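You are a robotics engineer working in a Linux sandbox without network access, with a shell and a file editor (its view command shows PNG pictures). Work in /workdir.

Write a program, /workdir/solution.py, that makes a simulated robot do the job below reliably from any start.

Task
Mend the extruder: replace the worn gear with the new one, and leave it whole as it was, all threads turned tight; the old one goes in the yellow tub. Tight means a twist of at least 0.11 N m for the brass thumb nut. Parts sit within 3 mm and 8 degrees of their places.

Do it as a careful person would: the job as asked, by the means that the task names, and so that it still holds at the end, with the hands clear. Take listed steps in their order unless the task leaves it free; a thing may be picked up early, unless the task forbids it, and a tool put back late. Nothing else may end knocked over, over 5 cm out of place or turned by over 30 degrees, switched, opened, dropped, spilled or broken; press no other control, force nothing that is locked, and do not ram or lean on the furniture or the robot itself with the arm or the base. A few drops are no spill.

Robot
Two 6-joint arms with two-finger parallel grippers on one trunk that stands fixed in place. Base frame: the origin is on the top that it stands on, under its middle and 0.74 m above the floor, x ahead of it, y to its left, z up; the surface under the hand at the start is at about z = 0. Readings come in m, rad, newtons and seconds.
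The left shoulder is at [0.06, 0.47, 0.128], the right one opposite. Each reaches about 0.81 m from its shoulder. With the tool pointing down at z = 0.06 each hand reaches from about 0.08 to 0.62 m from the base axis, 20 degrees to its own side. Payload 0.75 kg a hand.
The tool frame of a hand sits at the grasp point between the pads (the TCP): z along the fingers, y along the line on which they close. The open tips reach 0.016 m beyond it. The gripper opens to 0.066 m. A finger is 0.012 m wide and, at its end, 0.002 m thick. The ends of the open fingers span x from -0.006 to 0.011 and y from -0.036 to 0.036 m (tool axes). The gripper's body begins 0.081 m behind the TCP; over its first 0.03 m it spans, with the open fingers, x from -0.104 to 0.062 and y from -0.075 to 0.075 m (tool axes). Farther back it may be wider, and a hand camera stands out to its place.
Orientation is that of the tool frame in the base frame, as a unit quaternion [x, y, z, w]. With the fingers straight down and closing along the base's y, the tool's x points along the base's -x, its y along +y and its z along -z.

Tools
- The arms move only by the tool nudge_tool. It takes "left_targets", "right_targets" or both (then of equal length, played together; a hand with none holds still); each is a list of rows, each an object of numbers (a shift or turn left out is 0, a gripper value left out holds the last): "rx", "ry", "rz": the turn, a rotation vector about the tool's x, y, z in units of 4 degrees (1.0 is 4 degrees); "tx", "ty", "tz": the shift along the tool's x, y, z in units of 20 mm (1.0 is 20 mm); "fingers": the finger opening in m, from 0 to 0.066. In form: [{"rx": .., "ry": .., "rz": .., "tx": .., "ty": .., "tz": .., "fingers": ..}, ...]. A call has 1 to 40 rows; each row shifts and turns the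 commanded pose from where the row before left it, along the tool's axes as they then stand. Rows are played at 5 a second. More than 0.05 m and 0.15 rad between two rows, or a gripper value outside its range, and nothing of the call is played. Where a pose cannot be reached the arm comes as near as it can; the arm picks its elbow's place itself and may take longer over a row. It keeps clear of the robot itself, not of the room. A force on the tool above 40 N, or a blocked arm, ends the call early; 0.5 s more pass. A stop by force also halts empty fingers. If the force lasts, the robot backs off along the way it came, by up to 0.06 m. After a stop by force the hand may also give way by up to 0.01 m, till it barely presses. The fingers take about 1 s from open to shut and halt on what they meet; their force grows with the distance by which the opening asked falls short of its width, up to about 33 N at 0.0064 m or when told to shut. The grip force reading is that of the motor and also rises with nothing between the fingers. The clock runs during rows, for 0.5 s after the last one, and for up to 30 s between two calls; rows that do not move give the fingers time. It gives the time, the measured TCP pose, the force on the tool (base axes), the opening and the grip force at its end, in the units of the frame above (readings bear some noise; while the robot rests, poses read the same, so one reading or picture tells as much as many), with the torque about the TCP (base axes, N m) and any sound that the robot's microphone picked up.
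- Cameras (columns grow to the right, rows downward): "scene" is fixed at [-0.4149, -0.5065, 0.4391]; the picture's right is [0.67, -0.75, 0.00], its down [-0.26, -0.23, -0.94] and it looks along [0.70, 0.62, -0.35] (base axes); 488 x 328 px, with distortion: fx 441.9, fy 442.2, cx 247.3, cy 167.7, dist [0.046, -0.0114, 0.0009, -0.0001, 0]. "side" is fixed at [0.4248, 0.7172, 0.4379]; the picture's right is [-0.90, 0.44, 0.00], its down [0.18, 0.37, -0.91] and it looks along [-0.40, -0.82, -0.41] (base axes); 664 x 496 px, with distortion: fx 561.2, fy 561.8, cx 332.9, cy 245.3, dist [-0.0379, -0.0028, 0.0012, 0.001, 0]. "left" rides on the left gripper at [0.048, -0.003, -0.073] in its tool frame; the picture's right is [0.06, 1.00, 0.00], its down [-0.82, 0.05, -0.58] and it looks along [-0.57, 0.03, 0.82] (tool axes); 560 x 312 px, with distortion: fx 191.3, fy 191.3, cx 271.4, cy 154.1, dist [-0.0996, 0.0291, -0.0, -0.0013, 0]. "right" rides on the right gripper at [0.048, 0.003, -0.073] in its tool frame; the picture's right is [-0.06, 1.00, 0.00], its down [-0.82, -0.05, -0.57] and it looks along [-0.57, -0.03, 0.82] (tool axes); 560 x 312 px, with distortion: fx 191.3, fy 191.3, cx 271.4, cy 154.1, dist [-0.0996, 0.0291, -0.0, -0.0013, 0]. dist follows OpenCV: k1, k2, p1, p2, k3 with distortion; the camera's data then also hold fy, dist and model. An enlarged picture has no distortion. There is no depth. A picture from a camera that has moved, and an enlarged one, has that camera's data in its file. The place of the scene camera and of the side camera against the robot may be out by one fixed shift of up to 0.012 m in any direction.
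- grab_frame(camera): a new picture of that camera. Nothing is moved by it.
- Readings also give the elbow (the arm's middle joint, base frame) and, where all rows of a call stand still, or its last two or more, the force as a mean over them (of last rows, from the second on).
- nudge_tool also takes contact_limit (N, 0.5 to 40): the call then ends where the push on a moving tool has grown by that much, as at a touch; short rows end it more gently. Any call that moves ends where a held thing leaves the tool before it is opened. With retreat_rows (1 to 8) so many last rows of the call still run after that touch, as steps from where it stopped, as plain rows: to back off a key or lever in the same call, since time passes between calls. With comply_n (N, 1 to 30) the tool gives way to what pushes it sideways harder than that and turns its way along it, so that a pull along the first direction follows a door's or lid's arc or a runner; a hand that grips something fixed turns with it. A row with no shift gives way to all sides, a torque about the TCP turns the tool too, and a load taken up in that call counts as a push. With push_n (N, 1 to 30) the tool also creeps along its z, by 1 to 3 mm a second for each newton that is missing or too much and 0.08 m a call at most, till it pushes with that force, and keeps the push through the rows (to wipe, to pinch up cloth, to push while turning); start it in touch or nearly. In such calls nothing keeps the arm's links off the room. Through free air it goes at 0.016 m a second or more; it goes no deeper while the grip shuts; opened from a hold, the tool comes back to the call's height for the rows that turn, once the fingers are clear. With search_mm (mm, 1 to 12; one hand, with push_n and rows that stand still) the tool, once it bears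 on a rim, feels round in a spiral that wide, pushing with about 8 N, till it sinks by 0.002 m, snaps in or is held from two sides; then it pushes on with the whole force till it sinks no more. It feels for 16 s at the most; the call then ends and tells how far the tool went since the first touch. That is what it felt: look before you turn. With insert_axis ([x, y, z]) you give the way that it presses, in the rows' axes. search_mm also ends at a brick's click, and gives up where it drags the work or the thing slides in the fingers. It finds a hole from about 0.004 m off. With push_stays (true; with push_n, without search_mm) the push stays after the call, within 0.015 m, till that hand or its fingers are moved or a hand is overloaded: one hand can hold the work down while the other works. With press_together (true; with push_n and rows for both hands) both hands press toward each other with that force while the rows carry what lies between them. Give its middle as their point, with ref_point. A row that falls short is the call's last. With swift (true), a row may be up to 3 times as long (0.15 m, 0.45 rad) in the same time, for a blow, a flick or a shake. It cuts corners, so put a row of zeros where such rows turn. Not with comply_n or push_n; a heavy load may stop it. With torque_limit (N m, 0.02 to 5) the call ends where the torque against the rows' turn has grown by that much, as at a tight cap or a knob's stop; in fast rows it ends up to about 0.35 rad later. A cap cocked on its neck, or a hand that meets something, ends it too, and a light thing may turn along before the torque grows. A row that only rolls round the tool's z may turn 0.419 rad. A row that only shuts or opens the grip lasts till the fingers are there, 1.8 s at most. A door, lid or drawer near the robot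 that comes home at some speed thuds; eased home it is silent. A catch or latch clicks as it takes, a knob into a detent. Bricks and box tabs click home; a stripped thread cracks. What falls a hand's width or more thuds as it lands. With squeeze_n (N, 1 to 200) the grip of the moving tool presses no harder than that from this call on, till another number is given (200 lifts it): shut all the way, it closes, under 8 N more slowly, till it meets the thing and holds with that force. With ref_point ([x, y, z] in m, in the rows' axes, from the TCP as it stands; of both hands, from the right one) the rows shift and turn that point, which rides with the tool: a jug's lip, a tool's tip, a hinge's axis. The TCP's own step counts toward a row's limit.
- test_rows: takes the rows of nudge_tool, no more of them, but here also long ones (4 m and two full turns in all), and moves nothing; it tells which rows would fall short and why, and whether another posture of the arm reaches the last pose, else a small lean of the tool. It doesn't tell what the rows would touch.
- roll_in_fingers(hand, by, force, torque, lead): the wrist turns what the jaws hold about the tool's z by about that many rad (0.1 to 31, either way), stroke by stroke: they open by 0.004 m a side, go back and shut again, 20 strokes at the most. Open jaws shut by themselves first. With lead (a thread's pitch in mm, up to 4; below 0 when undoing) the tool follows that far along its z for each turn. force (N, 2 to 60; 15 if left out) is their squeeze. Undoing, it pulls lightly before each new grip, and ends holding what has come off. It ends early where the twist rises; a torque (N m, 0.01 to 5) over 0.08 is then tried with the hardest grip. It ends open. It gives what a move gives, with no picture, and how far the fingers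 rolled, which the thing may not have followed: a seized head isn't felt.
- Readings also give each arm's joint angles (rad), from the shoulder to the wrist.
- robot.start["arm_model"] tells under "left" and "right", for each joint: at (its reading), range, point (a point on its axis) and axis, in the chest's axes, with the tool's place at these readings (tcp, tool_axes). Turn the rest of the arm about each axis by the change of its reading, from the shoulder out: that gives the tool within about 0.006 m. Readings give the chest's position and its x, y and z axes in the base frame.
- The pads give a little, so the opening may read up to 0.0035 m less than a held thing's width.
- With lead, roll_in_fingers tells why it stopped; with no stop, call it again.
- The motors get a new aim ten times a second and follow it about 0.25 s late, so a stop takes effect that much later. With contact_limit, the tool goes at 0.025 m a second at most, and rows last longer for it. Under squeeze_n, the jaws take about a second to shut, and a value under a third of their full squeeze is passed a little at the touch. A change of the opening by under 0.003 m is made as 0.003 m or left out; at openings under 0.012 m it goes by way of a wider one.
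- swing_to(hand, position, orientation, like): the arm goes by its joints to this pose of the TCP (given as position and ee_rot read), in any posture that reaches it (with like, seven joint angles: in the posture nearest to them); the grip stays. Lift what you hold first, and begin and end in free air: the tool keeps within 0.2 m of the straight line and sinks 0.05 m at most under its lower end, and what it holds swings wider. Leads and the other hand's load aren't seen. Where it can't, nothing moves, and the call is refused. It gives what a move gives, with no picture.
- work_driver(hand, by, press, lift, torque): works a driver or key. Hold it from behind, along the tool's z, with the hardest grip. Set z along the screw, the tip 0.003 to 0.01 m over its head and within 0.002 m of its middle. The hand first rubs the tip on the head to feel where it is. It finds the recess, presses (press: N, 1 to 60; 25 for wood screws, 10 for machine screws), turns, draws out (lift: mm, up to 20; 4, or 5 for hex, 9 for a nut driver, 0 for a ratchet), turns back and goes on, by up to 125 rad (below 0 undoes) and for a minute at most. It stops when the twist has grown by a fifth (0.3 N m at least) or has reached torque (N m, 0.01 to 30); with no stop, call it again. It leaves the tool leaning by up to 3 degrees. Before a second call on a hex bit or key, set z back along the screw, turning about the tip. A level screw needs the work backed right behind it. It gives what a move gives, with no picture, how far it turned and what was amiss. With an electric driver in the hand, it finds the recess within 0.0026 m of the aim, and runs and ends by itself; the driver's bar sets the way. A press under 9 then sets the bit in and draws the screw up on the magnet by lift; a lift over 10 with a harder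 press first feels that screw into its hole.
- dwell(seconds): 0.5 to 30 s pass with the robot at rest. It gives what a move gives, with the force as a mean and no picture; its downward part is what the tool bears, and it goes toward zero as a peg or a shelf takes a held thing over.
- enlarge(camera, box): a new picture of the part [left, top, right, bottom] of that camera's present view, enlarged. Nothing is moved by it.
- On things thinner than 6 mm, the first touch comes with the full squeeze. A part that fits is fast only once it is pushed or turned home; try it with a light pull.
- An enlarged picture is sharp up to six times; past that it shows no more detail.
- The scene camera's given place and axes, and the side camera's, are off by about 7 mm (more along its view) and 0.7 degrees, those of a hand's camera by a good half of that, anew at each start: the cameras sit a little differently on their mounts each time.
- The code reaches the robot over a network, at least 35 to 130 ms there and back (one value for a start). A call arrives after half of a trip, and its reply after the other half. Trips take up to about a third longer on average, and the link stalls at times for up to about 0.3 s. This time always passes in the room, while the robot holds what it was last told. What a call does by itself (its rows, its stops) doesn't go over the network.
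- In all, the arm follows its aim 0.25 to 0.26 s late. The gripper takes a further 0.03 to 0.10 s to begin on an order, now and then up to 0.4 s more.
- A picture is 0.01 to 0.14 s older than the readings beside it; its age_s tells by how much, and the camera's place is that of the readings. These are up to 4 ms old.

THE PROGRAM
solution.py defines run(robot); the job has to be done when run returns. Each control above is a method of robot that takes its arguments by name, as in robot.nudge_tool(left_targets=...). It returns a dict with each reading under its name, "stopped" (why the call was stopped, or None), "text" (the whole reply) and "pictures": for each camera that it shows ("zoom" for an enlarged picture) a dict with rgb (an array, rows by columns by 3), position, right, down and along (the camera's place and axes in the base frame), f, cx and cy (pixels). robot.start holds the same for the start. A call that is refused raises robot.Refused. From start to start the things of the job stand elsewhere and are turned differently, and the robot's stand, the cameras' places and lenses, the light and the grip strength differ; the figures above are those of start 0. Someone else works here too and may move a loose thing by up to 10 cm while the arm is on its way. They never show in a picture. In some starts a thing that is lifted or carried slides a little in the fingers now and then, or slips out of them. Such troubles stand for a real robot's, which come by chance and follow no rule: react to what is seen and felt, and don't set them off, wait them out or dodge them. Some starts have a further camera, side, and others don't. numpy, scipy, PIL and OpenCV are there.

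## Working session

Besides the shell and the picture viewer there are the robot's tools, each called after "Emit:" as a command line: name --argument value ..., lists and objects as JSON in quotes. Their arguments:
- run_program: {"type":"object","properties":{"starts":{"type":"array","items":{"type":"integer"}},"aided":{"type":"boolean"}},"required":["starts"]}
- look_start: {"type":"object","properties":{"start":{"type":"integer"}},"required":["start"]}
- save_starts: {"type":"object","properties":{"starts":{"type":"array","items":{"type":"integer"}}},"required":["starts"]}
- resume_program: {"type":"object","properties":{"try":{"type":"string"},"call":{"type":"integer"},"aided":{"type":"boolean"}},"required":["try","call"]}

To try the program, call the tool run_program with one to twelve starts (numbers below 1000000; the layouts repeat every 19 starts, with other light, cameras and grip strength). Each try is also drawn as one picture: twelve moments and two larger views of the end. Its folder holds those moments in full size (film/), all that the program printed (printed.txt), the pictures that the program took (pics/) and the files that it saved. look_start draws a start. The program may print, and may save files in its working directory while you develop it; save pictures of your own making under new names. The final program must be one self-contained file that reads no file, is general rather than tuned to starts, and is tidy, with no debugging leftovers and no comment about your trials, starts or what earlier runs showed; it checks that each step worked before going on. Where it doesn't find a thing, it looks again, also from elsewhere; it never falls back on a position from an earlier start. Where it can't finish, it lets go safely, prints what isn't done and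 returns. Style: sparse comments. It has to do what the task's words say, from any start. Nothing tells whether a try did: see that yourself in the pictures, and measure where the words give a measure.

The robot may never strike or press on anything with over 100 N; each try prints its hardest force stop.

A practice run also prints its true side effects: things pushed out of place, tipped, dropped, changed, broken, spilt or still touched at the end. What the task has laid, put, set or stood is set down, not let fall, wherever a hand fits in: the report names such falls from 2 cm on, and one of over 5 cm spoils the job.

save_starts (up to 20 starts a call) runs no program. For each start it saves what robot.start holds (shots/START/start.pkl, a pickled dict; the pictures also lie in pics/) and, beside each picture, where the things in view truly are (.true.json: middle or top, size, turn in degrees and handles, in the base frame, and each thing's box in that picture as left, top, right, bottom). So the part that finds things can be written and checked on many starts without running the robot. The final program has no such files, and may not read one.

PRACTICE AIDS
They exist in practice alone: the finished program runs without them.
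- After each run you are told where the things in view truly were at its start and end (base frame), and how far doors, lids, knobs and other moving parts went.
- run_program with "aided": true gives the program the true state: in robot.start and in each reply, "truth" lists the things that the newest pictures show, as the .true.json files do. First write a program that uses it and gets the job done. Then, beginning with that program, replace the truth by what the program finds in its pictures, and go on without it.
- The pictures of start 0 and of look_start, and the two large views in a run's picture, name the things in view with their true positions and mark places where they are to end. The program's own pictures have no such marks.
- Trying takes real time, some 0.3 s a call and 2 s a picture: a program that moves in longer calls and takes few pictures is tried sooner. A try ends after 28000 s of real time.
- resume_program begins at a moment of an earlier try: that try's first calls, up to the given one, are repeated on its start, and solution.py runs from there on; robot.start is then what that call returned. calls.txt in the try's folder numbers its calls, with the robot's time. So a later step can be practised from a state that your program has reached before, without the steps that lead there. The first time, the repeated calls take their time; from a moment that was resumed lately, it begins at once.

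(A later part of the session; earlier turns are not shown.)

View /workdir/pics/m.png

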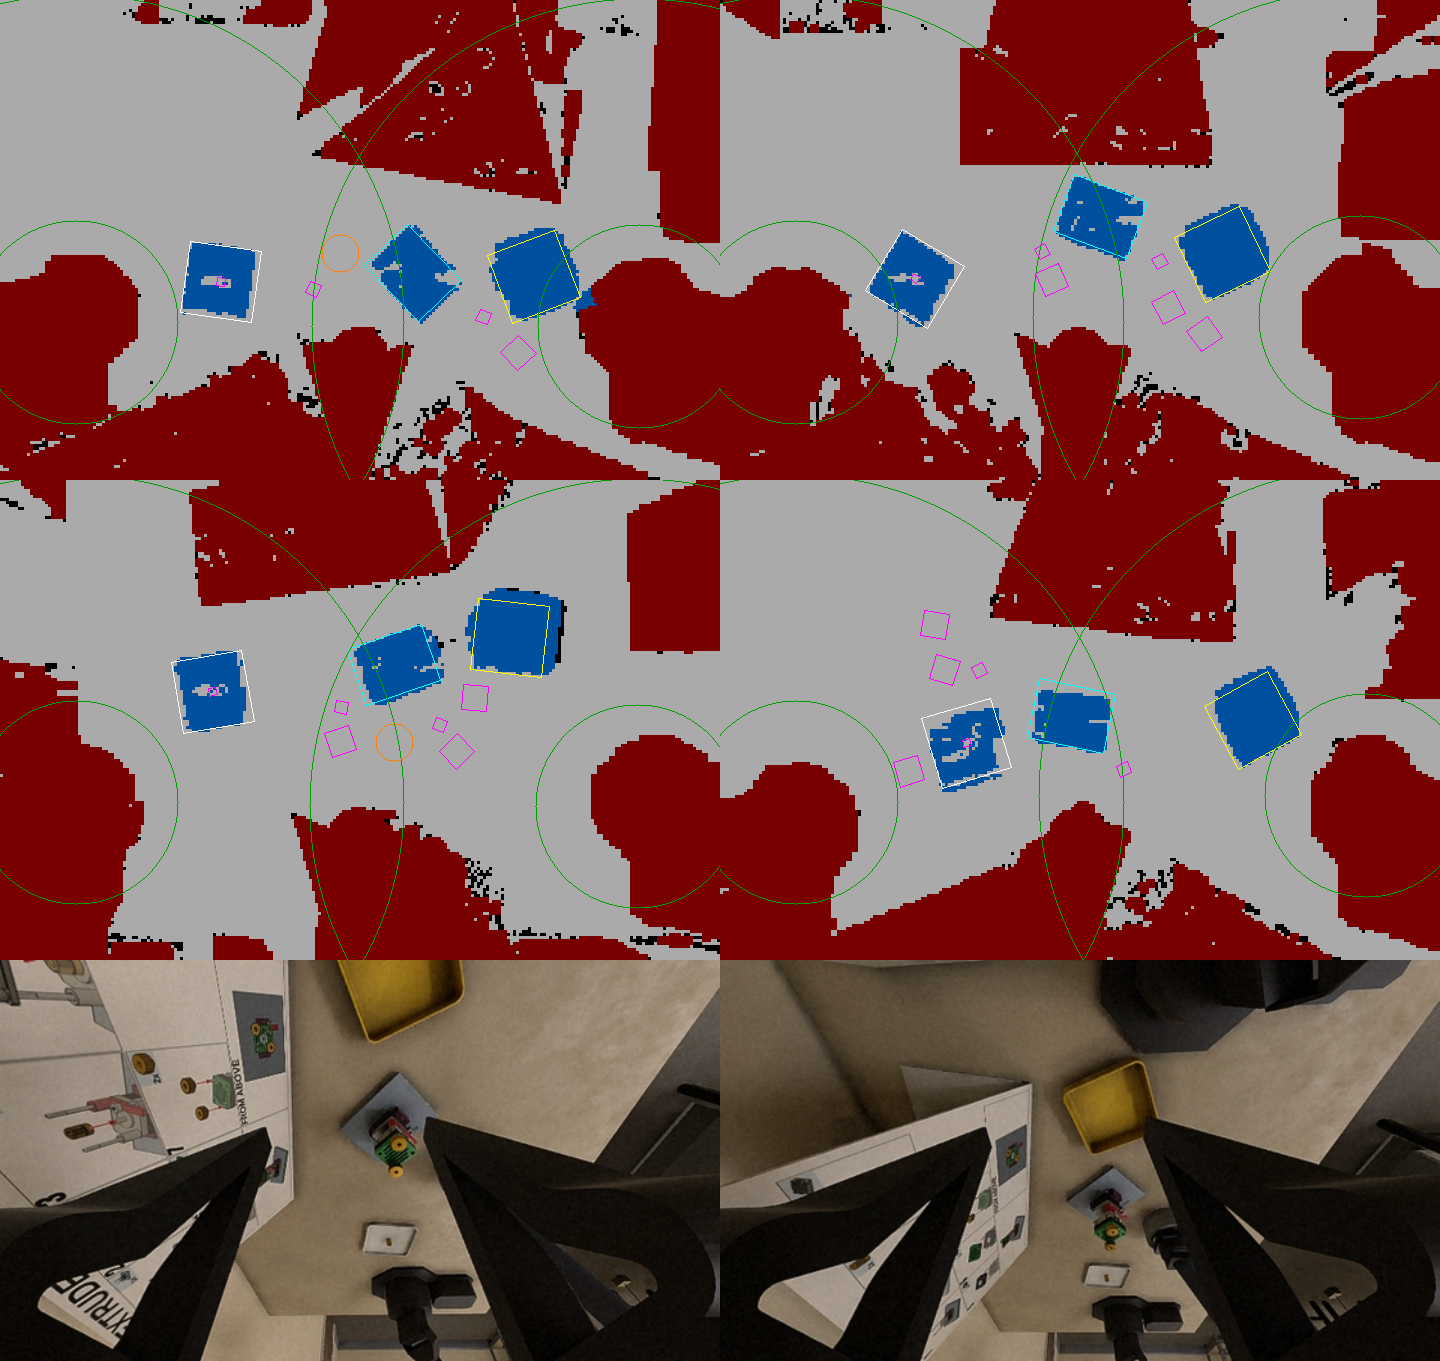

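```bash
cd /workdir && wc -l src/*.py && cat src/a_geom.py src/b_vision.py
```

```text
   89 src/a_geom.py
  257 src/b_vision.py
  111 src/c_models.py
  275 src/d_arm.py
   59 src/e_table.py
  500 src/f_job.py
 1291 total
"""Replaces the extruder's worn gear. Lengths are in mm, poses are 4 x 4 matrices."""
from functools import partial

import cv2
import numpy as np
from scipy.spatial.transform import Rotation

UP = np.array([0.0, 0.0, 1.0])


class Trouble(Exception):
    """A step could not be done."""


class Dropped(Exception):
    """The part has left the fingers."""


# ---------------------------------------------------------------- geometry

def pose(rot=np.eye(3), at=(0, 0, 0)):
    t = np.eye(4)
    t[:3, :3], t[:3, 3] = rot, at
    return t


def shift(x=0.0, y=0.0, z=0.0):
    return pose(at=(x, y, z))


def turn(degrees, axis=UP):
    return pose(Rotation.from_rotvec(np.radians(degrees) * np.asarray(axis, float)).as_matrix())


def inv(t):
    return pose(t[:3, :3].T, -t[:3, :3].T @ t[:3, 3])


def apply(t, points):
    return np.asarray(points, float) @ t[:3, :3].T + t[:3, 3]


def from_vec(v):
    return pose(cv2.Rodrigues(np.array(v[3:], float))[0], v[:3])


def to_vec(t):
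    return np.r_[t[:3, 3], Rotation.from_matrix(t[:3, :3]).as_rotvec()]


def unit(v):
    v = np.asarray(v, float)
    return v / (np.linalg.norm(v, axis=-1, keepdims=True) + 1e-12)


def wrap(degrees, period=360.0):
    return (degrees + period / 2) % period - period / 2


def yaw_of(t):
    return np.degrees(np.arctan2(-t[0, 1], t[1, 1]))


def tilt_of(t):
    return np.degrees(np.arccos(np.clip(t[2, 2], -1, 1)))


def upright(t):
    return shift(*t[:3, 3]) @ turn(yaw_of(t))


def nearest_turn(t, yaw, period):
    """Of the poses that look alike, one every period, the one nearest to that yaw."""
    off = yaw - yaw_of(t)
    return t @ turn(off - wrap(off, period) if period else off)


def apart(a, b):
    return np.linalg.norm(a[:2, 3] - b[:2, 3])


FLIP = turn(180, (0, 1, 0))


def downward(at, yaw):
    """The tool pointing down, its camera looking towards the heading yaw."""
    return shift(*at) @ turn(yaw) @ FLIP


# ---------------------------------------------------------------- edge fitting

# Colour weights under which the inner side of an edge is the brighter one.
GREEN, BLUE, RED, BRASS = (-1, 1, 0), (-1.5, 0, 1.5), (1.2, -1.2, 0), (0.55, 0, -1)
GOLD = (0.13, 0.9, -1.4)
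DARK, LIGHT, EITHER = (-0.25, -0.25, -0.25), (0.25, 0.25, 0.25), (0, 0, 0)
NEAR, FAR, GRAZING = 1, -1, 2


class View:
    """One picture and its lens."""

    def __init__(self, picture):
        self.rgb = picture["rgb"]
        self.smooth = cv2.GaussianBlur(self.rgb.astype(np.float32), (0, 0), 0.7)
        self.f = picture["f"]
        self.centre = np.array([picture["cx"], picture["cy"]])
        self.dist = picture.get("dist")
        axes = np.array([picture["right"], picture["down"], picture["along"]]).T
        self.pose = pose(Rotation.from_matrix(axes).as_matrix(), 1000 * np.array(picture["position"]))

    def project(self, points):
        x = points[..., :2] / np.maximum(points[..., 2:], 1e-3)
        if self.dist is not None:
            k1, k2, p1, p2 = self.dist[:4]
            a, b = x[..., :1], x[..., 1:]
            r2 = np.minimum(a * a + b * b, 4)
            x = x * (1 + k1 * r2 + k2 * r2 * r2) + np.concatenate(
                [2 * p1 * a * b + p2 * (r2 + 2 * a * a), p1 * (r2 + 2 * b * b) + 2 * p2 * a * b], -1)
        return np.clip(x * self.f + self.centre, -2e4, 2e4)

    def inside(self, pixels, margin=3):
        size = np.array(self.rgb.shape[1::-1])
        return ((pixels >= margin) & (pixels < size - 1 - margin)).all(-1)

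    def sample(self, pixels):
        m = pixels.astype(np.float32)
        return cv2.remap(self.smooth, m[..., 0], m[..., 1], cv2.INTER_LINEAR, borderMode=cv2.BORDER_REPLICATE)


def edge(points, outward, tangents, colour, facing=0):
    """Rows of point, tangent, outward direction, colour weights and facing.

    With a facing, a point counts only while its outward side is turned that way to the camera."""
    n = len(points)
    return np.c_[points, np.broadcast_to(tangents, (n, 3)), np.broadcast_to(outward, (n, 3)),
                 np.broadcast_to(colour, (n, 3)), np.full(n, facing)]


def line(a, b, outward, colour, count, facing=0):
    a, b = np.array(a, float), np.array(b, float)
    return edge(a + np.outer((np.arange(count) + 0.5) / count, b - a), outward, unit(b - a), colour, facing)


def rectangle(centre, half, colour, counts, cut=0.0, facing=0):
    (x, y, z), (w, h) = centre, half
    sides = []
    for s in (1, -1):
        sides.append(line((x - w + cut, y + s * h, z), (x + w - cut, y + s * h, z), (0, s, 0), colour, counts[0], facing))
        sides.append(line((x + s * w, y - h + cut, z), (x + s * w, y + h - cut, z), (s, 0, 0), colour, counts[1], facing))
    return np.vstack(sides)


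def ring(centre, radius, colour, count, facing=0):
    a = (np.arange(count) + 0.5) * 2 * np.pi / count
    out = np.c_[np.cos(a), np.sin(a), 0 * a]
    return edge(np.array(centre) + radius * out, out, np.cross(UP, out), colour, facing)


def block(centre, half, bottom, colour, counts, cut):
    """The outline of a block: its top edges, and its bottom edges where a side shows."""
    return np.vstack([rectangle(centre, half, colour, counts, cut, FAR),
                      rectangle((*centre[:2], bottom), half, colour, counts, cut, NEAR)])


def pillar(centre, radius, heights, colour):
    """The two sides of an upright cylinder's outline."""
    edges = np.vstack([ring((*centre, z), radius, colour, 16, GRAZING) for z in heights])
    edges[:, 3:6] = UP
    return edges


def negative(colour):
    return tuple(-c for c in colour)


def moved(edges, t):
    out = edges.copy()
    out[:, :3] = apply(t, edges[:, :3])
    out[:, 3:6], out[:, 6:9] = edges[:, 3:6] @ t[:3, :3].T, edges[:, 6:9] @ t[:3, :3].T
    return out


def behind(points, eye, boxes):
    """Which points the boxes (pose, low corner, high corner) hide from the eye."""
    hidden = np.zeros(len(points), bool)
    for t, low, high in boxes:
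        p = apply(inv(t), points)
        d = apply(inv(t), eye) - p
        d[np.abs(d) < 1e-9] = 1e-9
        a, b = (np.array(low) - p) / d, (np.array(high) - p) / d
        near, far = np.minimum(a, b).max(1), np.maximum(a, b).min(1)
        hidden |= (far > np.maximum(near, 0.003)) & (near < 1)
    return hidden


def faces(edges, towards):
    turned = (unit(towards[..., :2]) * edges[:, 6:8]).sum(-1)
    return np.where(edges[:, 12] == GRAZING, np.abs(turned) < 0.195, edges[:, 12] * turned >= 0)


def visible(view, t, edges, boxes=(), mask=None):
    points, eye = edges[:, :3], inv(t)[:3, 3]
    seen = apply(t, points)
    pixels = view.project(seen)
    ok = view.inside(pixels) & (seen[:, 2] > 5) & faces(edges, eye - points) & ~behind(points, eye, boxes)
    if mask is not None:
        u, v = pixels[ok].round().astype(int).T
        ok[ok] = mask[v, u] == 0
    return ok


def contrast(inner, outer, weights):
    step = inner - outer
    return np.where(weights.any(-1), (step * weights).sum(-1), 0.25 * np.abs(step).sum(-1))


def find_edges(view, t, edges, reach):
    """Searches across each edge point; gives the normals, the places found and their weights."""
    points = edges[:, :3]
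    pixels = view.project(apply(t, points))
    along = unit(view.project(apply(t, points + 0.1 * edges[:, 3:6])) - pixels)
    normal = along[:, ::-1] * (-1, 1)
    outward = view.project(apply(t, points + 0.1 * edges[:, 6:9])) - pixels
    normal *= np.where((normal * outward).sum(1) < 0, -1, 1)[:, None]
    steps = np.arange(-reach - 2, reach + 2.01, 0.5)
    across = pixels[:, None] + steps[None, :, None] * normal[:, None]
    colours = sum(view.sample(across + a * along[:, None]) for a in (-1.5, 0, 1.5)) / 3
    colours /= colours.max(2).mean(1)[:, None, None] + 20
    drop, steps = contrast(colours[:, :-4], colours[:, 4:], edges[:, None, 9:12]), steps[2:-2]
    peaks = np.where((drop[:, 1:-1] >= drop[:, :-2]) & (drop[:, 1:-1] >= drop[:, 2:]), drop[:, 1:-1], 0)
    i = 1 + (peaks * np.exp(-0.5 * (steps[1:-1] / reach) ** 2)).argmax(1)
    rows = np.arange(len(i))
    a, b, c = drop[rows, i - 1], drop[rows, i], drop[rows, i + 1]
    offset = steps[i] + 0.5 * np.clip(0.5 * (a - c) / np.minimum(a - 2 * b + c, -1e-6), -1, 1)
    strength = peaks[rows, i - 1]
    return normal, pixels + normal * offset[:, None], np.clip(strength / 0.12, 0, 1) * (strength > 0.03)


def pixel_jacobian(view, t, points, normal):
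    base = view.project(apply(t, points))
    slope = np.stack([((view.project(apply(t, points + 0.01 * e)) - base) * normal).sum(1) / 0.01
                      for e in np.eye(3)], 1)
    return base, np.c_[slope, np.cross(points, slope)]


class Fit:
    """Fits a model's pose in the camera to (view, edges, mask) sets that share that camera.

    The prior gives the spread of the guess, in mm and degrees about the model's origin;
    rough is how far a knurled outline departs from the model's."""

    def __init__(self, sets, guess, reaches, prior, boxes=(), rough=0.0, start=None):
        t = guess if start is None else start
        slack = rough * sets[0][0].f / guess[2, 3]
        stiffness = np.diag(1 / np.r_[prior[:3], np.radians(prior[3:])] ** 2)
        self.pose, self.share, self.count = guess, 0.0, 0
        for reach in reaches:
            found = []
            for view, edges, mask in sets:
                edges = edges[visible(view, t, edges, boxes, mask)]
                if len(edges):
                    found.append((view, edges, *find_edges(view, t, edges, reach + round(slack))))
            if not found:
                return
            for step in range(4):
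                scale = max(0.7, reach / 2 * 0.7 ** step) + 2 * slack
                matrix = stiffness * scale ** 2
                vector = -matrix @ to_vec(inv(guess) @ t)
                good = []
                for view, edges, normal, target, weight in found:
                    pixels, jacobian = pixel_jacobian(view, t, edges[:, :3], normal)
                    miss = ((target - pixels) * normal).sum(1)
                    w = weight / (1 + (miss / scale) ** 2) ** 2
                    matrix += jacobian.T @ (jacobian * w[:, None])
                    vector += jacobian.T @ (w * miss)
                    good.append((weight > 0) & (np.abs(miss) < 1.5 + slack))
                t = t @ from_vec(np.linalg.solve(matrix, vector))
        self.pose, self.found, self.good = t, found, np.concatenate(good)
        self.share, self.count = self.good.mean(), self.good.sum()


def grid_of(*axes):
    return np.stack(np.meshgrid(*axes, indexing="ij"), -1).reshape(-1, len(axes))


def spread(half, step):
    return np.arange(-half, half + step / 2, step)


def edge_scores(view, t, edges, shifts, gap, mask):
    """How well the edges lie on the picture under each of the shifts (model axes), from 0 to 1."""
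    scores = []
    for some in np.array_split(shifts, len(shifts) // 2000 + 1):
        points = edges[None, :, :3] + some[:, None]
        inner = view.project(apply(t, points - gap * edges[:, 6:9]))
        outer = view.project(apply(t, points + gap * edges[:, 6:9]))
        a, b = view.sample(inner), view.sample(outer)
        score = np.clip(4 * contrast(a, b, edges[:, 9:12]) / ((a.max(2) + b.max(2)) / 2 + 20), -0.4, 1)
        due = faces(edges, inv(t)[:3, 3] - points)
        seen = due & view.inside(inner) & view.inside(outer)
        if mask is not None:
            middle = ((inner + outer) / 2).astype(np.float32)
            seen &= cv2.remap(mask, middle[..., 0], middle[..., 1], cv2.INTER_NEAREST) == 0
        scores.append((score * seen).sum(1) / np.maximum(due.sum(1), 1))
    return np.concatenate(scores)


def search(view, guess, edges, radius, step, yaws, count=1):
    """The likeliest poses within the radius of the guess, as (score, pose), the best first."""
    edges = edges[::len(edges) // 160 + 1]
    apart = max(25, np.abs(edges[:, :2]).max())
    shifts = grid_of(spread(radius, step), spread(radius, step), [0])
    scores = np.array([edge_scores(view, inv(view.pose) @ guess, moved(edges, turn(yaw)), shifts, 0.75 * step, view.mask)
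                       for yaw in yaws])
    best, found = scores.max(0), []
    for _ in range(count):
        i = best.argmax()
        found.append((best[i], guess @ shift(*shifts[i]) @ turn(yaws[scores[:, i].argmax()])))
        best[np.linalg.norm(shifts - shifts[i], axis=1) < apart] = -1
    return found


def fit_near(view, model, guess, doubt, hiding=()):
    """The share of the model's edges that the picture shows, and the pose near the guess that gives it.

    The doubt is that of the guess: across, up, tilt and yaw. Hiding lists boxes in the room that stand before it."""
    across, up, tilt, yaw = doubt
    boxes = model.boxes + [(inv(guess) @ t, low, high) for t, low, high in hiding]
    outline = model.outline[~behind(model.outline[:, :3], (inv(guess) @ view.pose)[:3, 3], boxes)]
    if len(outline) < 10:
        return 0.0, guess
    step = np.clip(across / 8, 0.75, model.step)
    yaws = spread(min(yaw, model.period / 2), 4) if model.period and yaw >= 4 else [0]
    t = inv(view.pose) @ search(view, guess, outline, across, step, yaws)[0][1]
    prior = (across, across, up, tilt, tilt, yaw if model.period else 0.01)
    reach = np.clip((step + 0.3 * up + 0.01 * tilt * model.height) * view.f / t[2, 3], 5, 16)
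    fit = Fit([(view, model.outline, view.mask)], t, np.round(np.geomspace(reach, 4, 4)), prior, boxes, model.rough)
    fit = Fit([(view, model.edges, view.mask)], t, (4, 3, 3), prior, boxes, model.rough, fit.pose)
    return fit.share * (fit.count > model.least), view.pose @ fit.pose


def match(view, model, guess, doubt, hiding=(), heights=(0,)):
    """The model's pose in the picture, or None; the guess is tried at each of the heights above it."""
    fits = [fit_near(view, model, shift(z=z) @ guess, doubt, hiding) for z in heights]
    share, seen = fits[np.argmax([share - 0.012 * abs(z) for (share, _), z in zip(fits, heights)])]
    return seen if share > 0.65 else None
```

```bash
cd /workdir && cat src/c_models.py src/d_arm.py
```

```text
# ---------------------------------------------------------------- shapes

def finger_edges(width):
    edges = []
    for s in (1, -1):
        y = s * width / 2
        edges += [line((7.25, y, 16.1), (-0.75, y - 0.14 * s, 15.9), (0, -s, 0), DARK, 6),
                  line((8.7, y + 2.94 * s, 13.55), (14.35, y + 15.2 * s, -14.45), (1, 0, 1), DARK, 14),
                  line((-2.43, y + 0.1 * s, 13.55), (-18.4, y + 4.62 * s, -30.45), (0, -s, 0), DARK, 14)]
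    return np.vstack(edges)


FINGER_PIECES = [
    [(8.6, -0.4, 16.5), (8.6, 2.4, 16.5), (-2, -0.6, 16.5), (20, 27, -40), (-31, 7.6, -66), (20, 30, -66)],
    [(20, 4, -30), (20, 70, -30), (30, 3, -43), (30, 70, -43), (20, 4, -66), (20, 70, -66)]]


def hull_mask(view, point_sets):
    mask = np.zeros(view.rgb.shape[:2], np.uint8)
    for points in point_sets:
        cv2.fillConvexPoly(mask, cv2.convexHull(view.project(points).round().astype(np.int32)), 1)
    return cv2.dilate(mask, np.ones((7, 7), np.uint8))


def finger_outline(width):
    return [(np.array(piece) + (0, width / 2, 0)) * (1, s, 1) for piece in FINGER_PIECES for s in (1, -1)]


def joined(*edges):
    return np.vstack(edges)


def wall_line(half, z, colour, count):
    """A level line round an upright square block; the colour is that below it."""
    edges = rectangle((0, 0, z), (half, half), colour, (count, count), 6, NEAR)
    edges[:, 6:9] = 0.05 * edges[:, 6:9] + UP
    return edges


STUDS = [(15.5, 15.5), (-15.5, -15.5)]
HOLES = STUDS + [(15.5, -15.5), (-15.5, 15.5)]
STUD_TOP, SHAFT_TOP = 106.0, 66.0


class Model:
    """What a thing looks like. Its origin is in the middle of its underside.

    The outline serves for searching, in steps of at most `step`; it repeats every `period` degrees (0: round)."""

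    def __init__(self, name, half, height, period, step, outline, details=(), boxes=(), rough=0.0, least=25):
        self.name, self.half, self.height, self.period, self.step = name, half, height, period, step
        self.outline, self.edges = outline, joined(outline, *details)
        self.boxes, self.rough, self.least = list(boxes), rough, least

    def corners(self, margin=0.0):
        side = self.half + margin
        return grid_of((-side, side), (-side, side), (0, self.height))


SINK = Model("heat sink", 21, 12, 180, 1.25, joined(
    *[ring((*h, 10.9), 4.52, LIGHT, 12) for h in HOLES], *[ring((*h, 10.8), 2.43, DARK, 12) for h in HOLES],
    *[rectangle((0, 4.87 * i, 11.35), (21.05 if abs(i) < 2 else 10.06, 0.93), LIGHT, (5, 1), 0.75)
      for i in range(-4, 5)]), least=70)
FAN = Model("fan", 21, 10, 90, 4, joined(block((0, 0, 9.05), (20.91, 20.91), -0.3, DARK, (16, 16), 4),
                                         ring((0, 0, 8.9), 8.07, LIGHT, 24)),
            [ring((0, 0, 8.9), 2.29, BLUE, 12)], least=45)
GUARD = Model("guard", 21, 6, 180, 4, block((0, 0, 5.47), (20.85, 20.85), 0.15, GREEN, (16, 16), 4),
              [rectangle((0, 4.98 * i, 6), ((16.8, 15.8, 10.8, 8.8)[abs(i)], 1.41), negative(GREEN), (6, 1), 1)
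               for i in range(-3, 4)], least=60)
NUT = Model("thumb nut", 10, 13, 0, 3, joined(ring((0, 0, 12.3), 9.6, BRASS, 96, FAR),
                                              ring((0, 0, 4.2), 9.6, BRASS, 96, NEAR)), rough=0.4, least=40)
WORN = Model("worn gear", 6, 16, 0, 3, joined(ring((0, 0, 15), 6.17, BLUE, 64, FAR),
                                              ring((0, 0, 5.7), 6.17, BLUE, 64, NEAR),
                                              pillar((0, 0), 6.17, (7, 9, 11, 13), BLUE)))
NEW = Model("new gear", 6, 16, 0, 3, joined(ring((0, 0, 16), 5.7, GOLD, 96, FAR),
                                            ring((0, 0, 0.2), 6.05, GOLD, 48, NEAR),
                                            ring((0, 0, 5.4), 6.05, LIGHT, 32, NEAR),
                                            ring((0, 0, 15.55), 2.8, DARK, 32, FAR),
                                            pillar((0, 0), 6.05, np.arange(1, 16, 2), GOLD)), rough=0.3, least=40)
TUB = Model("yellow tub", 60, 30, 90, 7, block((0, 0, 29), (60, 60), 2, BRASS, (24, 24), 12), rough=1.0, least=35)
DISH = Model("dish", 60, 12, 90, 7, rectangle((0, 0, 11), (60, 60), negative(BRASS), (16, 16), 12), rough=1.0, least=35)

CLAMPS = (26.42, -26.42)
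STAND_OUTLINE = joined(rectangle((0, 0, 9.1), (65.38, 50.32), BLUE, (30, 24), 4, FAR),
                       *[block((x, 0, 28.6), (4.57, 13.87), 10, RED, (4, 12), 1.5) for x in CLAMPS])
STAND_DETAILS = joined(*[ring((x, 0, 31.1), 0.95, DARK, 6) for x in CLAMPS],
                       rectangle((0, 0, 48.8), (21.03, 21.03), negative(BLUE), (12, 12), 5, FAR),
                       wall_line(21.03, 41.3, DARK, 12))
POST_DETAILS = joined(*[ring((*s, 69.3), 5.4, EITHER, 16, FAR) for s in STUDS],
                      *[pillar(s, 5.4, (60, 63, 66, 69), EITHER) for s in STUDS])
STUD_DETAILS = joined(*[pillar(s, 1.74, np.arange(74, 93, 2), EITHER) for s in STUDS])


def stand_model(mounted):
    """The stand with the motor and these (model, pose) pairs on it."""
    outline, details = [STAND_OUTLINE], [STAND_DETAILS, STUD_DETAILS]
    boxes = [(np.eye(4), (-20.3, -20.3, 10), (20.3, 20.3, 48.3))]
    boxes += [(shift(*s), (-1.1, -1.1, 70), (1.1, 1.1, STUD_TOP)) for s in STUDS]
    plates = [(model, t) for model, t in mounted if model.period]
    for model, t in plates[-1:] + [m for m in mounted if m[0] is NUT]:
        edges = moved(model.edges[::3 if model is NUT else 1], t)
        first = len(model.outline) if model in (FAN, GUARD) else 0
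        outline.append(edges[:first])
        details.append(edges[first:])
        boxes.append((t, (-6.7, -6.7, 4.5), (6.7, 6.7, 12)) if model is NUT else
                     (t, (-20.3, -20.3, 70 - t[2, 3]), (20.3, 20.3, model.height - 1.4)))
    if not plates:
        details.append(POST_DETAILS)
    return Model("extruder", 66, 111, 180, 7, joined(*outline), details, boxes, least=60)


# ---------------------------------------------------------------- arms

JOINTS = [0, 1, 3, 4, 5, 6]
OPEN = 66.0


class Chain:
    """An arm's kinematics."""

    def __init__(self, start, side):
        model = start["arm_model"][side]
        chest = pose(np.array(start["chest axes"]).T, 1000 * np.array(start["chest position"]))
        self.zero = np.array(model["at"])[JOINTS]
        self.limits = np.array(model["range"])[JOINTS] + np.outer((1, 1, 1, 1, 1, 0), (0.08, -0.08))
        self.points = apply(chest, 1000 * np.array(model["point"])[JOINTS])
        self.axes = unit(np.array(model["axis"])[JOINTS] @ chest[:3, :3].T)
        self.tool = chest @ pose(np.array(model["tool_axes"]).T, 1000 * np.array(model["tcp"]))
        self.tool[:3, :3] = Rotation.from_matrix(self.tool[:3, :3]).as_matrix()

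    def forward(self, q):
        """The tool's pose and Jacobian."""
        t, axes, points = np.eye(4), [], []
        for point, axis, angle in zip(self.points, self.axes, q - self.zero):
            axes.append(t[:3, :3] @ axis)
            points.append(apply(t, point))
            rot = cv2.Rodrigues(axis * angle)[0]
            t = t @ pose(rot, point - rot @ point)
        t = t @ self.tool
        return t, np.vstack([np.cross(axes, t[:3, 3] - np.array(points)).T, np.transpose(axes)])

    def displace(self, by):
        self.points += by
        self.tool[:3, 3] += by

    def solve(self, target, q):
        """The joint angles near q that give the pose, or None."""
        for _ in range(30):
            t, jacobian = self.forward(q)
            miss = np.r_[target[:3, 3] - t[:3, 3], cv2.Rodrigues(target[:3, :3] @ t[:3, :3].T)[0].ravel()]
            step = np.linalg.lstsq(jacobian, miss, rcond=None)[0]
            q = q + step * min(1, 0.4 / (np.abs(step).max() + 1e-12))
            if np.abs(step).max() < 1e-4:
                return q
        return None


class Arm:
    """One arm. Poses are true ones as far as known; `bias` is what the joint readings lack."""

    def __init__(self, robot, side):
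        self.robot, self.side, self.sign = robot, side, 1 if side == "left" else -1
        self.nominal, self.chain = Chain(robot.start, side), Chain(robot.start, side)
        self.bias = np.zeros(6)
        self.doubt = np.diag([0.008, 0.012, 0.012, 0.04, 0.025, 0.04, 5, 100, 100, 1.0]) ** 2
        self.anchor = None
        self.load = self.held = None
        self.roll_sign = np.sign(self.chain.axes[5] @ self.chain.tool[:3, 2])
        self.sag = np.array([0, -18, -11, 0, 1.5, 0]) / 1000
        self.friction = np.array([5.5, 12, 10.5, 3.5, 2.5, 6]) / 1000
        self.read(robot.start)
        self.lens = View(robot.start["pictures"][side])
        self.eye = inv(self.tool) @ self.lens.pose
        self.swing_joints(self.q)

    def read(self, reply):
        self.reply = reply
        value = lambda name: np.array(reply[f"{self.side}_{name}"])
        read = pose(Rotation.from_quat(value("ee_rot")).as_matrix(), 1000 * value("position"))
        q = self.nominal.solve(read, value("joint angles")[JOINTS])
        self.q = value("joint angles")[JOINTS] if q is None else q
        self.width, self.force = 1000 * float(value("width")), value("force")
        self.twist = value("wrist_torque") @ read[:3, 2]

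    @property
    def tool(self):
        return self.chain.forward(self.q + self.bias)[0]

    @property
    def roll(self):
        return self.roll_sign * np.degrees(self.q[5])

    def distance_to(self, point):
        return np.linalg.norm(point[:2] - self.chain.points[0, :2])

    def heading_to(self, point):
        x, y = point[:2] - self.chain.points[0, :2]
        return np.degrees(np.arctan2(y, x))

    def works_at(self, t):
        """Whether the hand can work there, pointing down, from the table to the travelling height."""
        return 170 < self.distance_to(t[:3, 3]) < 548

    def reaches(self, target):
        try:
            self.joints_for(target, self.q * (1, 1, 1, 1, 1, 0))
        except Trouble:
            return False
        return np.hypot(self.distance_to(target[:3, 3]), target[2, 3] + 72) < 598

    def load_boxes(self):
        if self.load is None:
            return []
        corners = self.load.model.corners(1.5)
        return [(self.tool @ self.held, corners.min(0) - UP, corners.max(0) + UP)]

    def joints_for(self, target, near=None):
        q = self.chain.solve(target, (self.q if near is None else near) + self.bias)
        if q is None or (q < self.chain.limits[:, 0]).any() or (q > self.chain.limits[:, 1]).any():
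            raise Trouble(f"the {self.side} hand can't reach {target[:3, 3].round()}")
        return q - self.bias

    def swing_joints(self, q):
        self.command = q + self.sag
        self.aim = self.nominal.forward(self.command)[0]
        like = np.insert(q, 2, 0).tolist()
        self.read(self.robot.swing_to(hand=self.side, position=(self.aim[:3, 3] / 1000).tolist(), like=like,
                                      orientation=Rotation.from_matrix(self.aim[:3, :3]).as_quat().tolist()))

    def rows(self, commands):
        """The rows that lead through these joint commands."""
        rows = []
        for command in commands:
            way = to_vec(inv(self.aim) @ self.nominal.forward(command)[0])
            count = int(max(np.linalg.norm(way[:3]) / 45, np.linalg.norm(way[3:]) / 0.135)) + 1
            for self.command in np.linspace(self.command, command, count + 1)[1:]:
                aim = self.nominal.forward(self.command)[0]
                step = to_vec(inv(self.aim) @ aim) / np.r_[[20] * 3, [np.radians(4)] * 3]
                rows.append(dict(zip(("tx", "ty", "tz", "rx", "ry", "rz"), step.tolist())))
                self.aim = aim
        return rows

    def roll_rows(self, degrees, step=23.5):
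        count = int(abs(degrees) / step) + 1
        self.aim = self.aim @ turn(degrees)
        self.command = self.nominal.solve(self.aim, self.command + self.roll_sign * np.radians(degrees) * np.eye(6)[5])
        return [{"rz": degrees / 4 / count}] * count

    def rest_rows(self):
        """Takes the push off the joints, which would else creep on."""
        return self.rows([self.q + self.sag])

    def unwind(self):
        if abs(self.roll) > 100:
            self.send(self.rest_rows() + self.roll_rows(-self.roll))

    def send(self, rows, **options):
        """Plays the rows; tells whether all of them were played."""
        for first in range(0, len(rows), 40):
            self.read(self.robot.nudge_tool(**{f"{self.side}_targets": rows[first:first + 40]}, **options))
            stopped = self.reply["stopped"]
            if stopped:
                self.swing_joints(self.q)
            if self.load and (self.width < self.load.width - 4 or "left the tool" in str(stopped)):
                self.load.place, self.load = upright(self.tool @ self.held), None
                raise Dropped("a part has slipped out of the fingers")
            if stopped:
                return False
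        return True

    def play(self, commands, **options):
        return self.send(self.rows(commands), **options)

    def learn(self, heading, gain=0.4):
        """Updates how far the joints that have just moved trail their commands."""
        miss = (self.command - self.q - self.sag - heading * self.friction) * np.abs(heading)
        miss *= gain * min(1, 0.015 / (np.abs(miss).max() + 1e-9))
        share = np.array([0.4, 0.85, 0.85, 0.4, 0.85, 0.4])
        self.sag = self.sag + share * miss
        self.friction = np.clip(self.friction + (1 - share) * miss * heading, 0.001, 0.02)

    def move(self, *targets, step=25.0, free=True, **options):
        """Straight lines through the targets, with each joint's command led by its friction."""
        t, q, commands = self.tool, self.q, []
        for target in targets:
            twist = Rotation.from_matrix(target[:3, :3] @ t[:3, :3].T).as_rotvec()
            way = target[:3, 3] - t[:3, 3]
            count = int(max(np.linalg.norm(way) / step, np.linalg.norm(twist) / 0.1)) + 1
            path = [q]
            for share in np.arange(1, count + 1) / count:
                between = pose(cv2.Rodrigues(share * twist)[0] @ t[:3, :3], t[:3, 3] + share * way)
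                path.append(self.joints_for(between, path[-1]))
            for i in range(1, count + 1):
                trend = path[i] - path[max(i - 3, 0)] if step > 10 else path[-1] - path[0]
                heading = np.sign(trend) * (np.abs(trend) > 0.002)
                commands.append(path[i] + self.sag + heading * self.friction)
            t, q = target, path[-1]
        done = self.play(commands, **options)
        if done and free:
            self.learn(heading * (np.abs(trend) > 0.008))
        return done

    def settle(self, target, across, up=2.0):
        """Comes to the pose from above, again and again until it is met; tells whether it was."""
        goal = self.joints_for(target)
        heading = np.sign(goal - self.joints_for(shift(z=10) @ target, goal))
        heading[[0, 3, 5]] = 1
        back = heading * (2 * self.friction + (0.004, 0.011, 0.013, 0.008, 0.01, 0.008))
        for attempt in range(24):
            command = goal + self.sag + heading * self.friction
            self.play([command - back, command - back, command - back / 2, command])
            self.learn(heading, max(1 / (attempt + 2.5), 0.2))
            miss = apply(inv(target) @ self.tool, (0, 0, 18)) - (0, 0, 18)
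            if max(np.hypot(*miss[:2]) / across, abs(miss[2]) / up) < 1 + attempt / 24:
                return True
        return False

    def descend(self, target):
        """Straight down to the pose, and again until the height is right."""
        self.move(target, step=4)
        for _ in range(6):
            high = self.tool[2, 3] - target[2, 3]
            if abs(high) < 0.7:
                break
            self.move(shift(z=6) @ target, step=6, free=False)
            self.move(shift(z=-0.4 * np.clip(high, -3, 3)) @ target, step=2, free=False)

    def fingers(self, width, **options):
        self.send(self.rest_rows() + [{"fingers": width / 1000}], **options)

    def picture(self, box=None):
        box = (0, 0, *self.lens.rgb.shape[1::-1]) if box is None else box
        view = View(self.robot.enlarge(camera=self.side, box=[int(b) for b in box])["pictures"]["zoom"])
        view.pose = self.tool @ self.eye
        view.mask = hull_mask(view, [apply(inv(self.eye), p) for p in finger_outline(self.width)])
        return view

    def look(self, points):
        """An enlarged picture that takes in the points."""
        size = np.array(self.lens.rgb.shape[1::-1])
        pixels = np.clip(self.lens.project(apply(inv(self.tool @ self.eye), points)), 0, size)
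        half = size * np.clip(0.55 * (np.ptp(pixels, axis=0) / size).max(), 0.085, 0.5)
        centre = np.clip((pixels.min(0) + pixels.max(0)) / 2, half, size - half)
        return self.picture(np.r_[centre - half, centre + half])

    def level(self, seen):
        """Refines the joints' bias from a sight of the stand, which is upright and on the table."""
        tool, jacobian = self.chain.forward(self.q + self.bias)
        middle = apply(seen, (0, 0, 60))
        here = np.r_[middle[:2], np.radians(yaw_of(seen))]
        if self.anchor is None or np.abs((here - self.anchor) / (12, 12, 0.06)).max() > 1:
            self.anchor, self.doubt[7:], self.doubt[:, 7:] = here, 0, 0
            self.doubt[7:, 7:] = np.diag([100, 100, 1.0]) ** 2
        self.doubt[7:, 7:] += np.diag([0.3, 0.3, 0.003]) ** 2
        slope = np.zeros((6, 10))
        slope[:3, :6] = jacobian[:3] + np.cross(jacobian[3:].T, middle - tool[:3, 3]).T
        slope[3:, :6], slope[2, 6], slope[[0, 1, 5], [7, 8, 9]] = jacobian[3:], 1, -1
        miss = np.r_[self.anchor[:2] - here[:2], 60 - middle[2], np.cross(seen[:3, 2], UP)[:2], self.anchor[2] - here[2]]
        noise = np.diag([1.5, 1.5, 1.3, 0.006, 0.006, 0.004]) ** 2
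        gain = self.doubt @ slope.T @ np.linalg.inv(slope @ self.doubt @ slope.T + noise)
        change = gain @ miss
        self.doubt = self.doubt - gain @ slope @ self.doubt
        self.bias, self.anchor = self.bias + change[:6], self.anchor + change[7:]
        self.chain.displace(change[6] * UP)
        return self.tool @ inv(tool) @ seen

    def rebase(self, by):
        """Shifts this arm's idea of the room, so that it agrees with the other's."""
        self.chain.displace(np.r_[by, 0])
        self.anchor[:2] += by
        return shift(*by)

    def calibrate(self):
        """Finds the camera's true place from the fingertips at two openings."""
        sets = []
        for width, box in ((26, (205, 85, 345, 163)), (OPEN, (165, 75, 385, 198))):
            self.fingers(width)
            sets.append((self.picture(box), finger_edges(self.width), None))
        guess = inv(self.eye)
        shifts = grid_of(*[spread(11, 1)] * 3)
        offset = shifts[edge_scores(sets[1][0], guess, sets[1][1], shifts, 1.0, None).argmax()]
        fit = Fit(sets, guess @ shift(*offset), (8, 5, 3, 3), (9, 9, 9, 0.4, 0.4, 0.4))
        self.eye = inv(fit.pose)
        return fit
```

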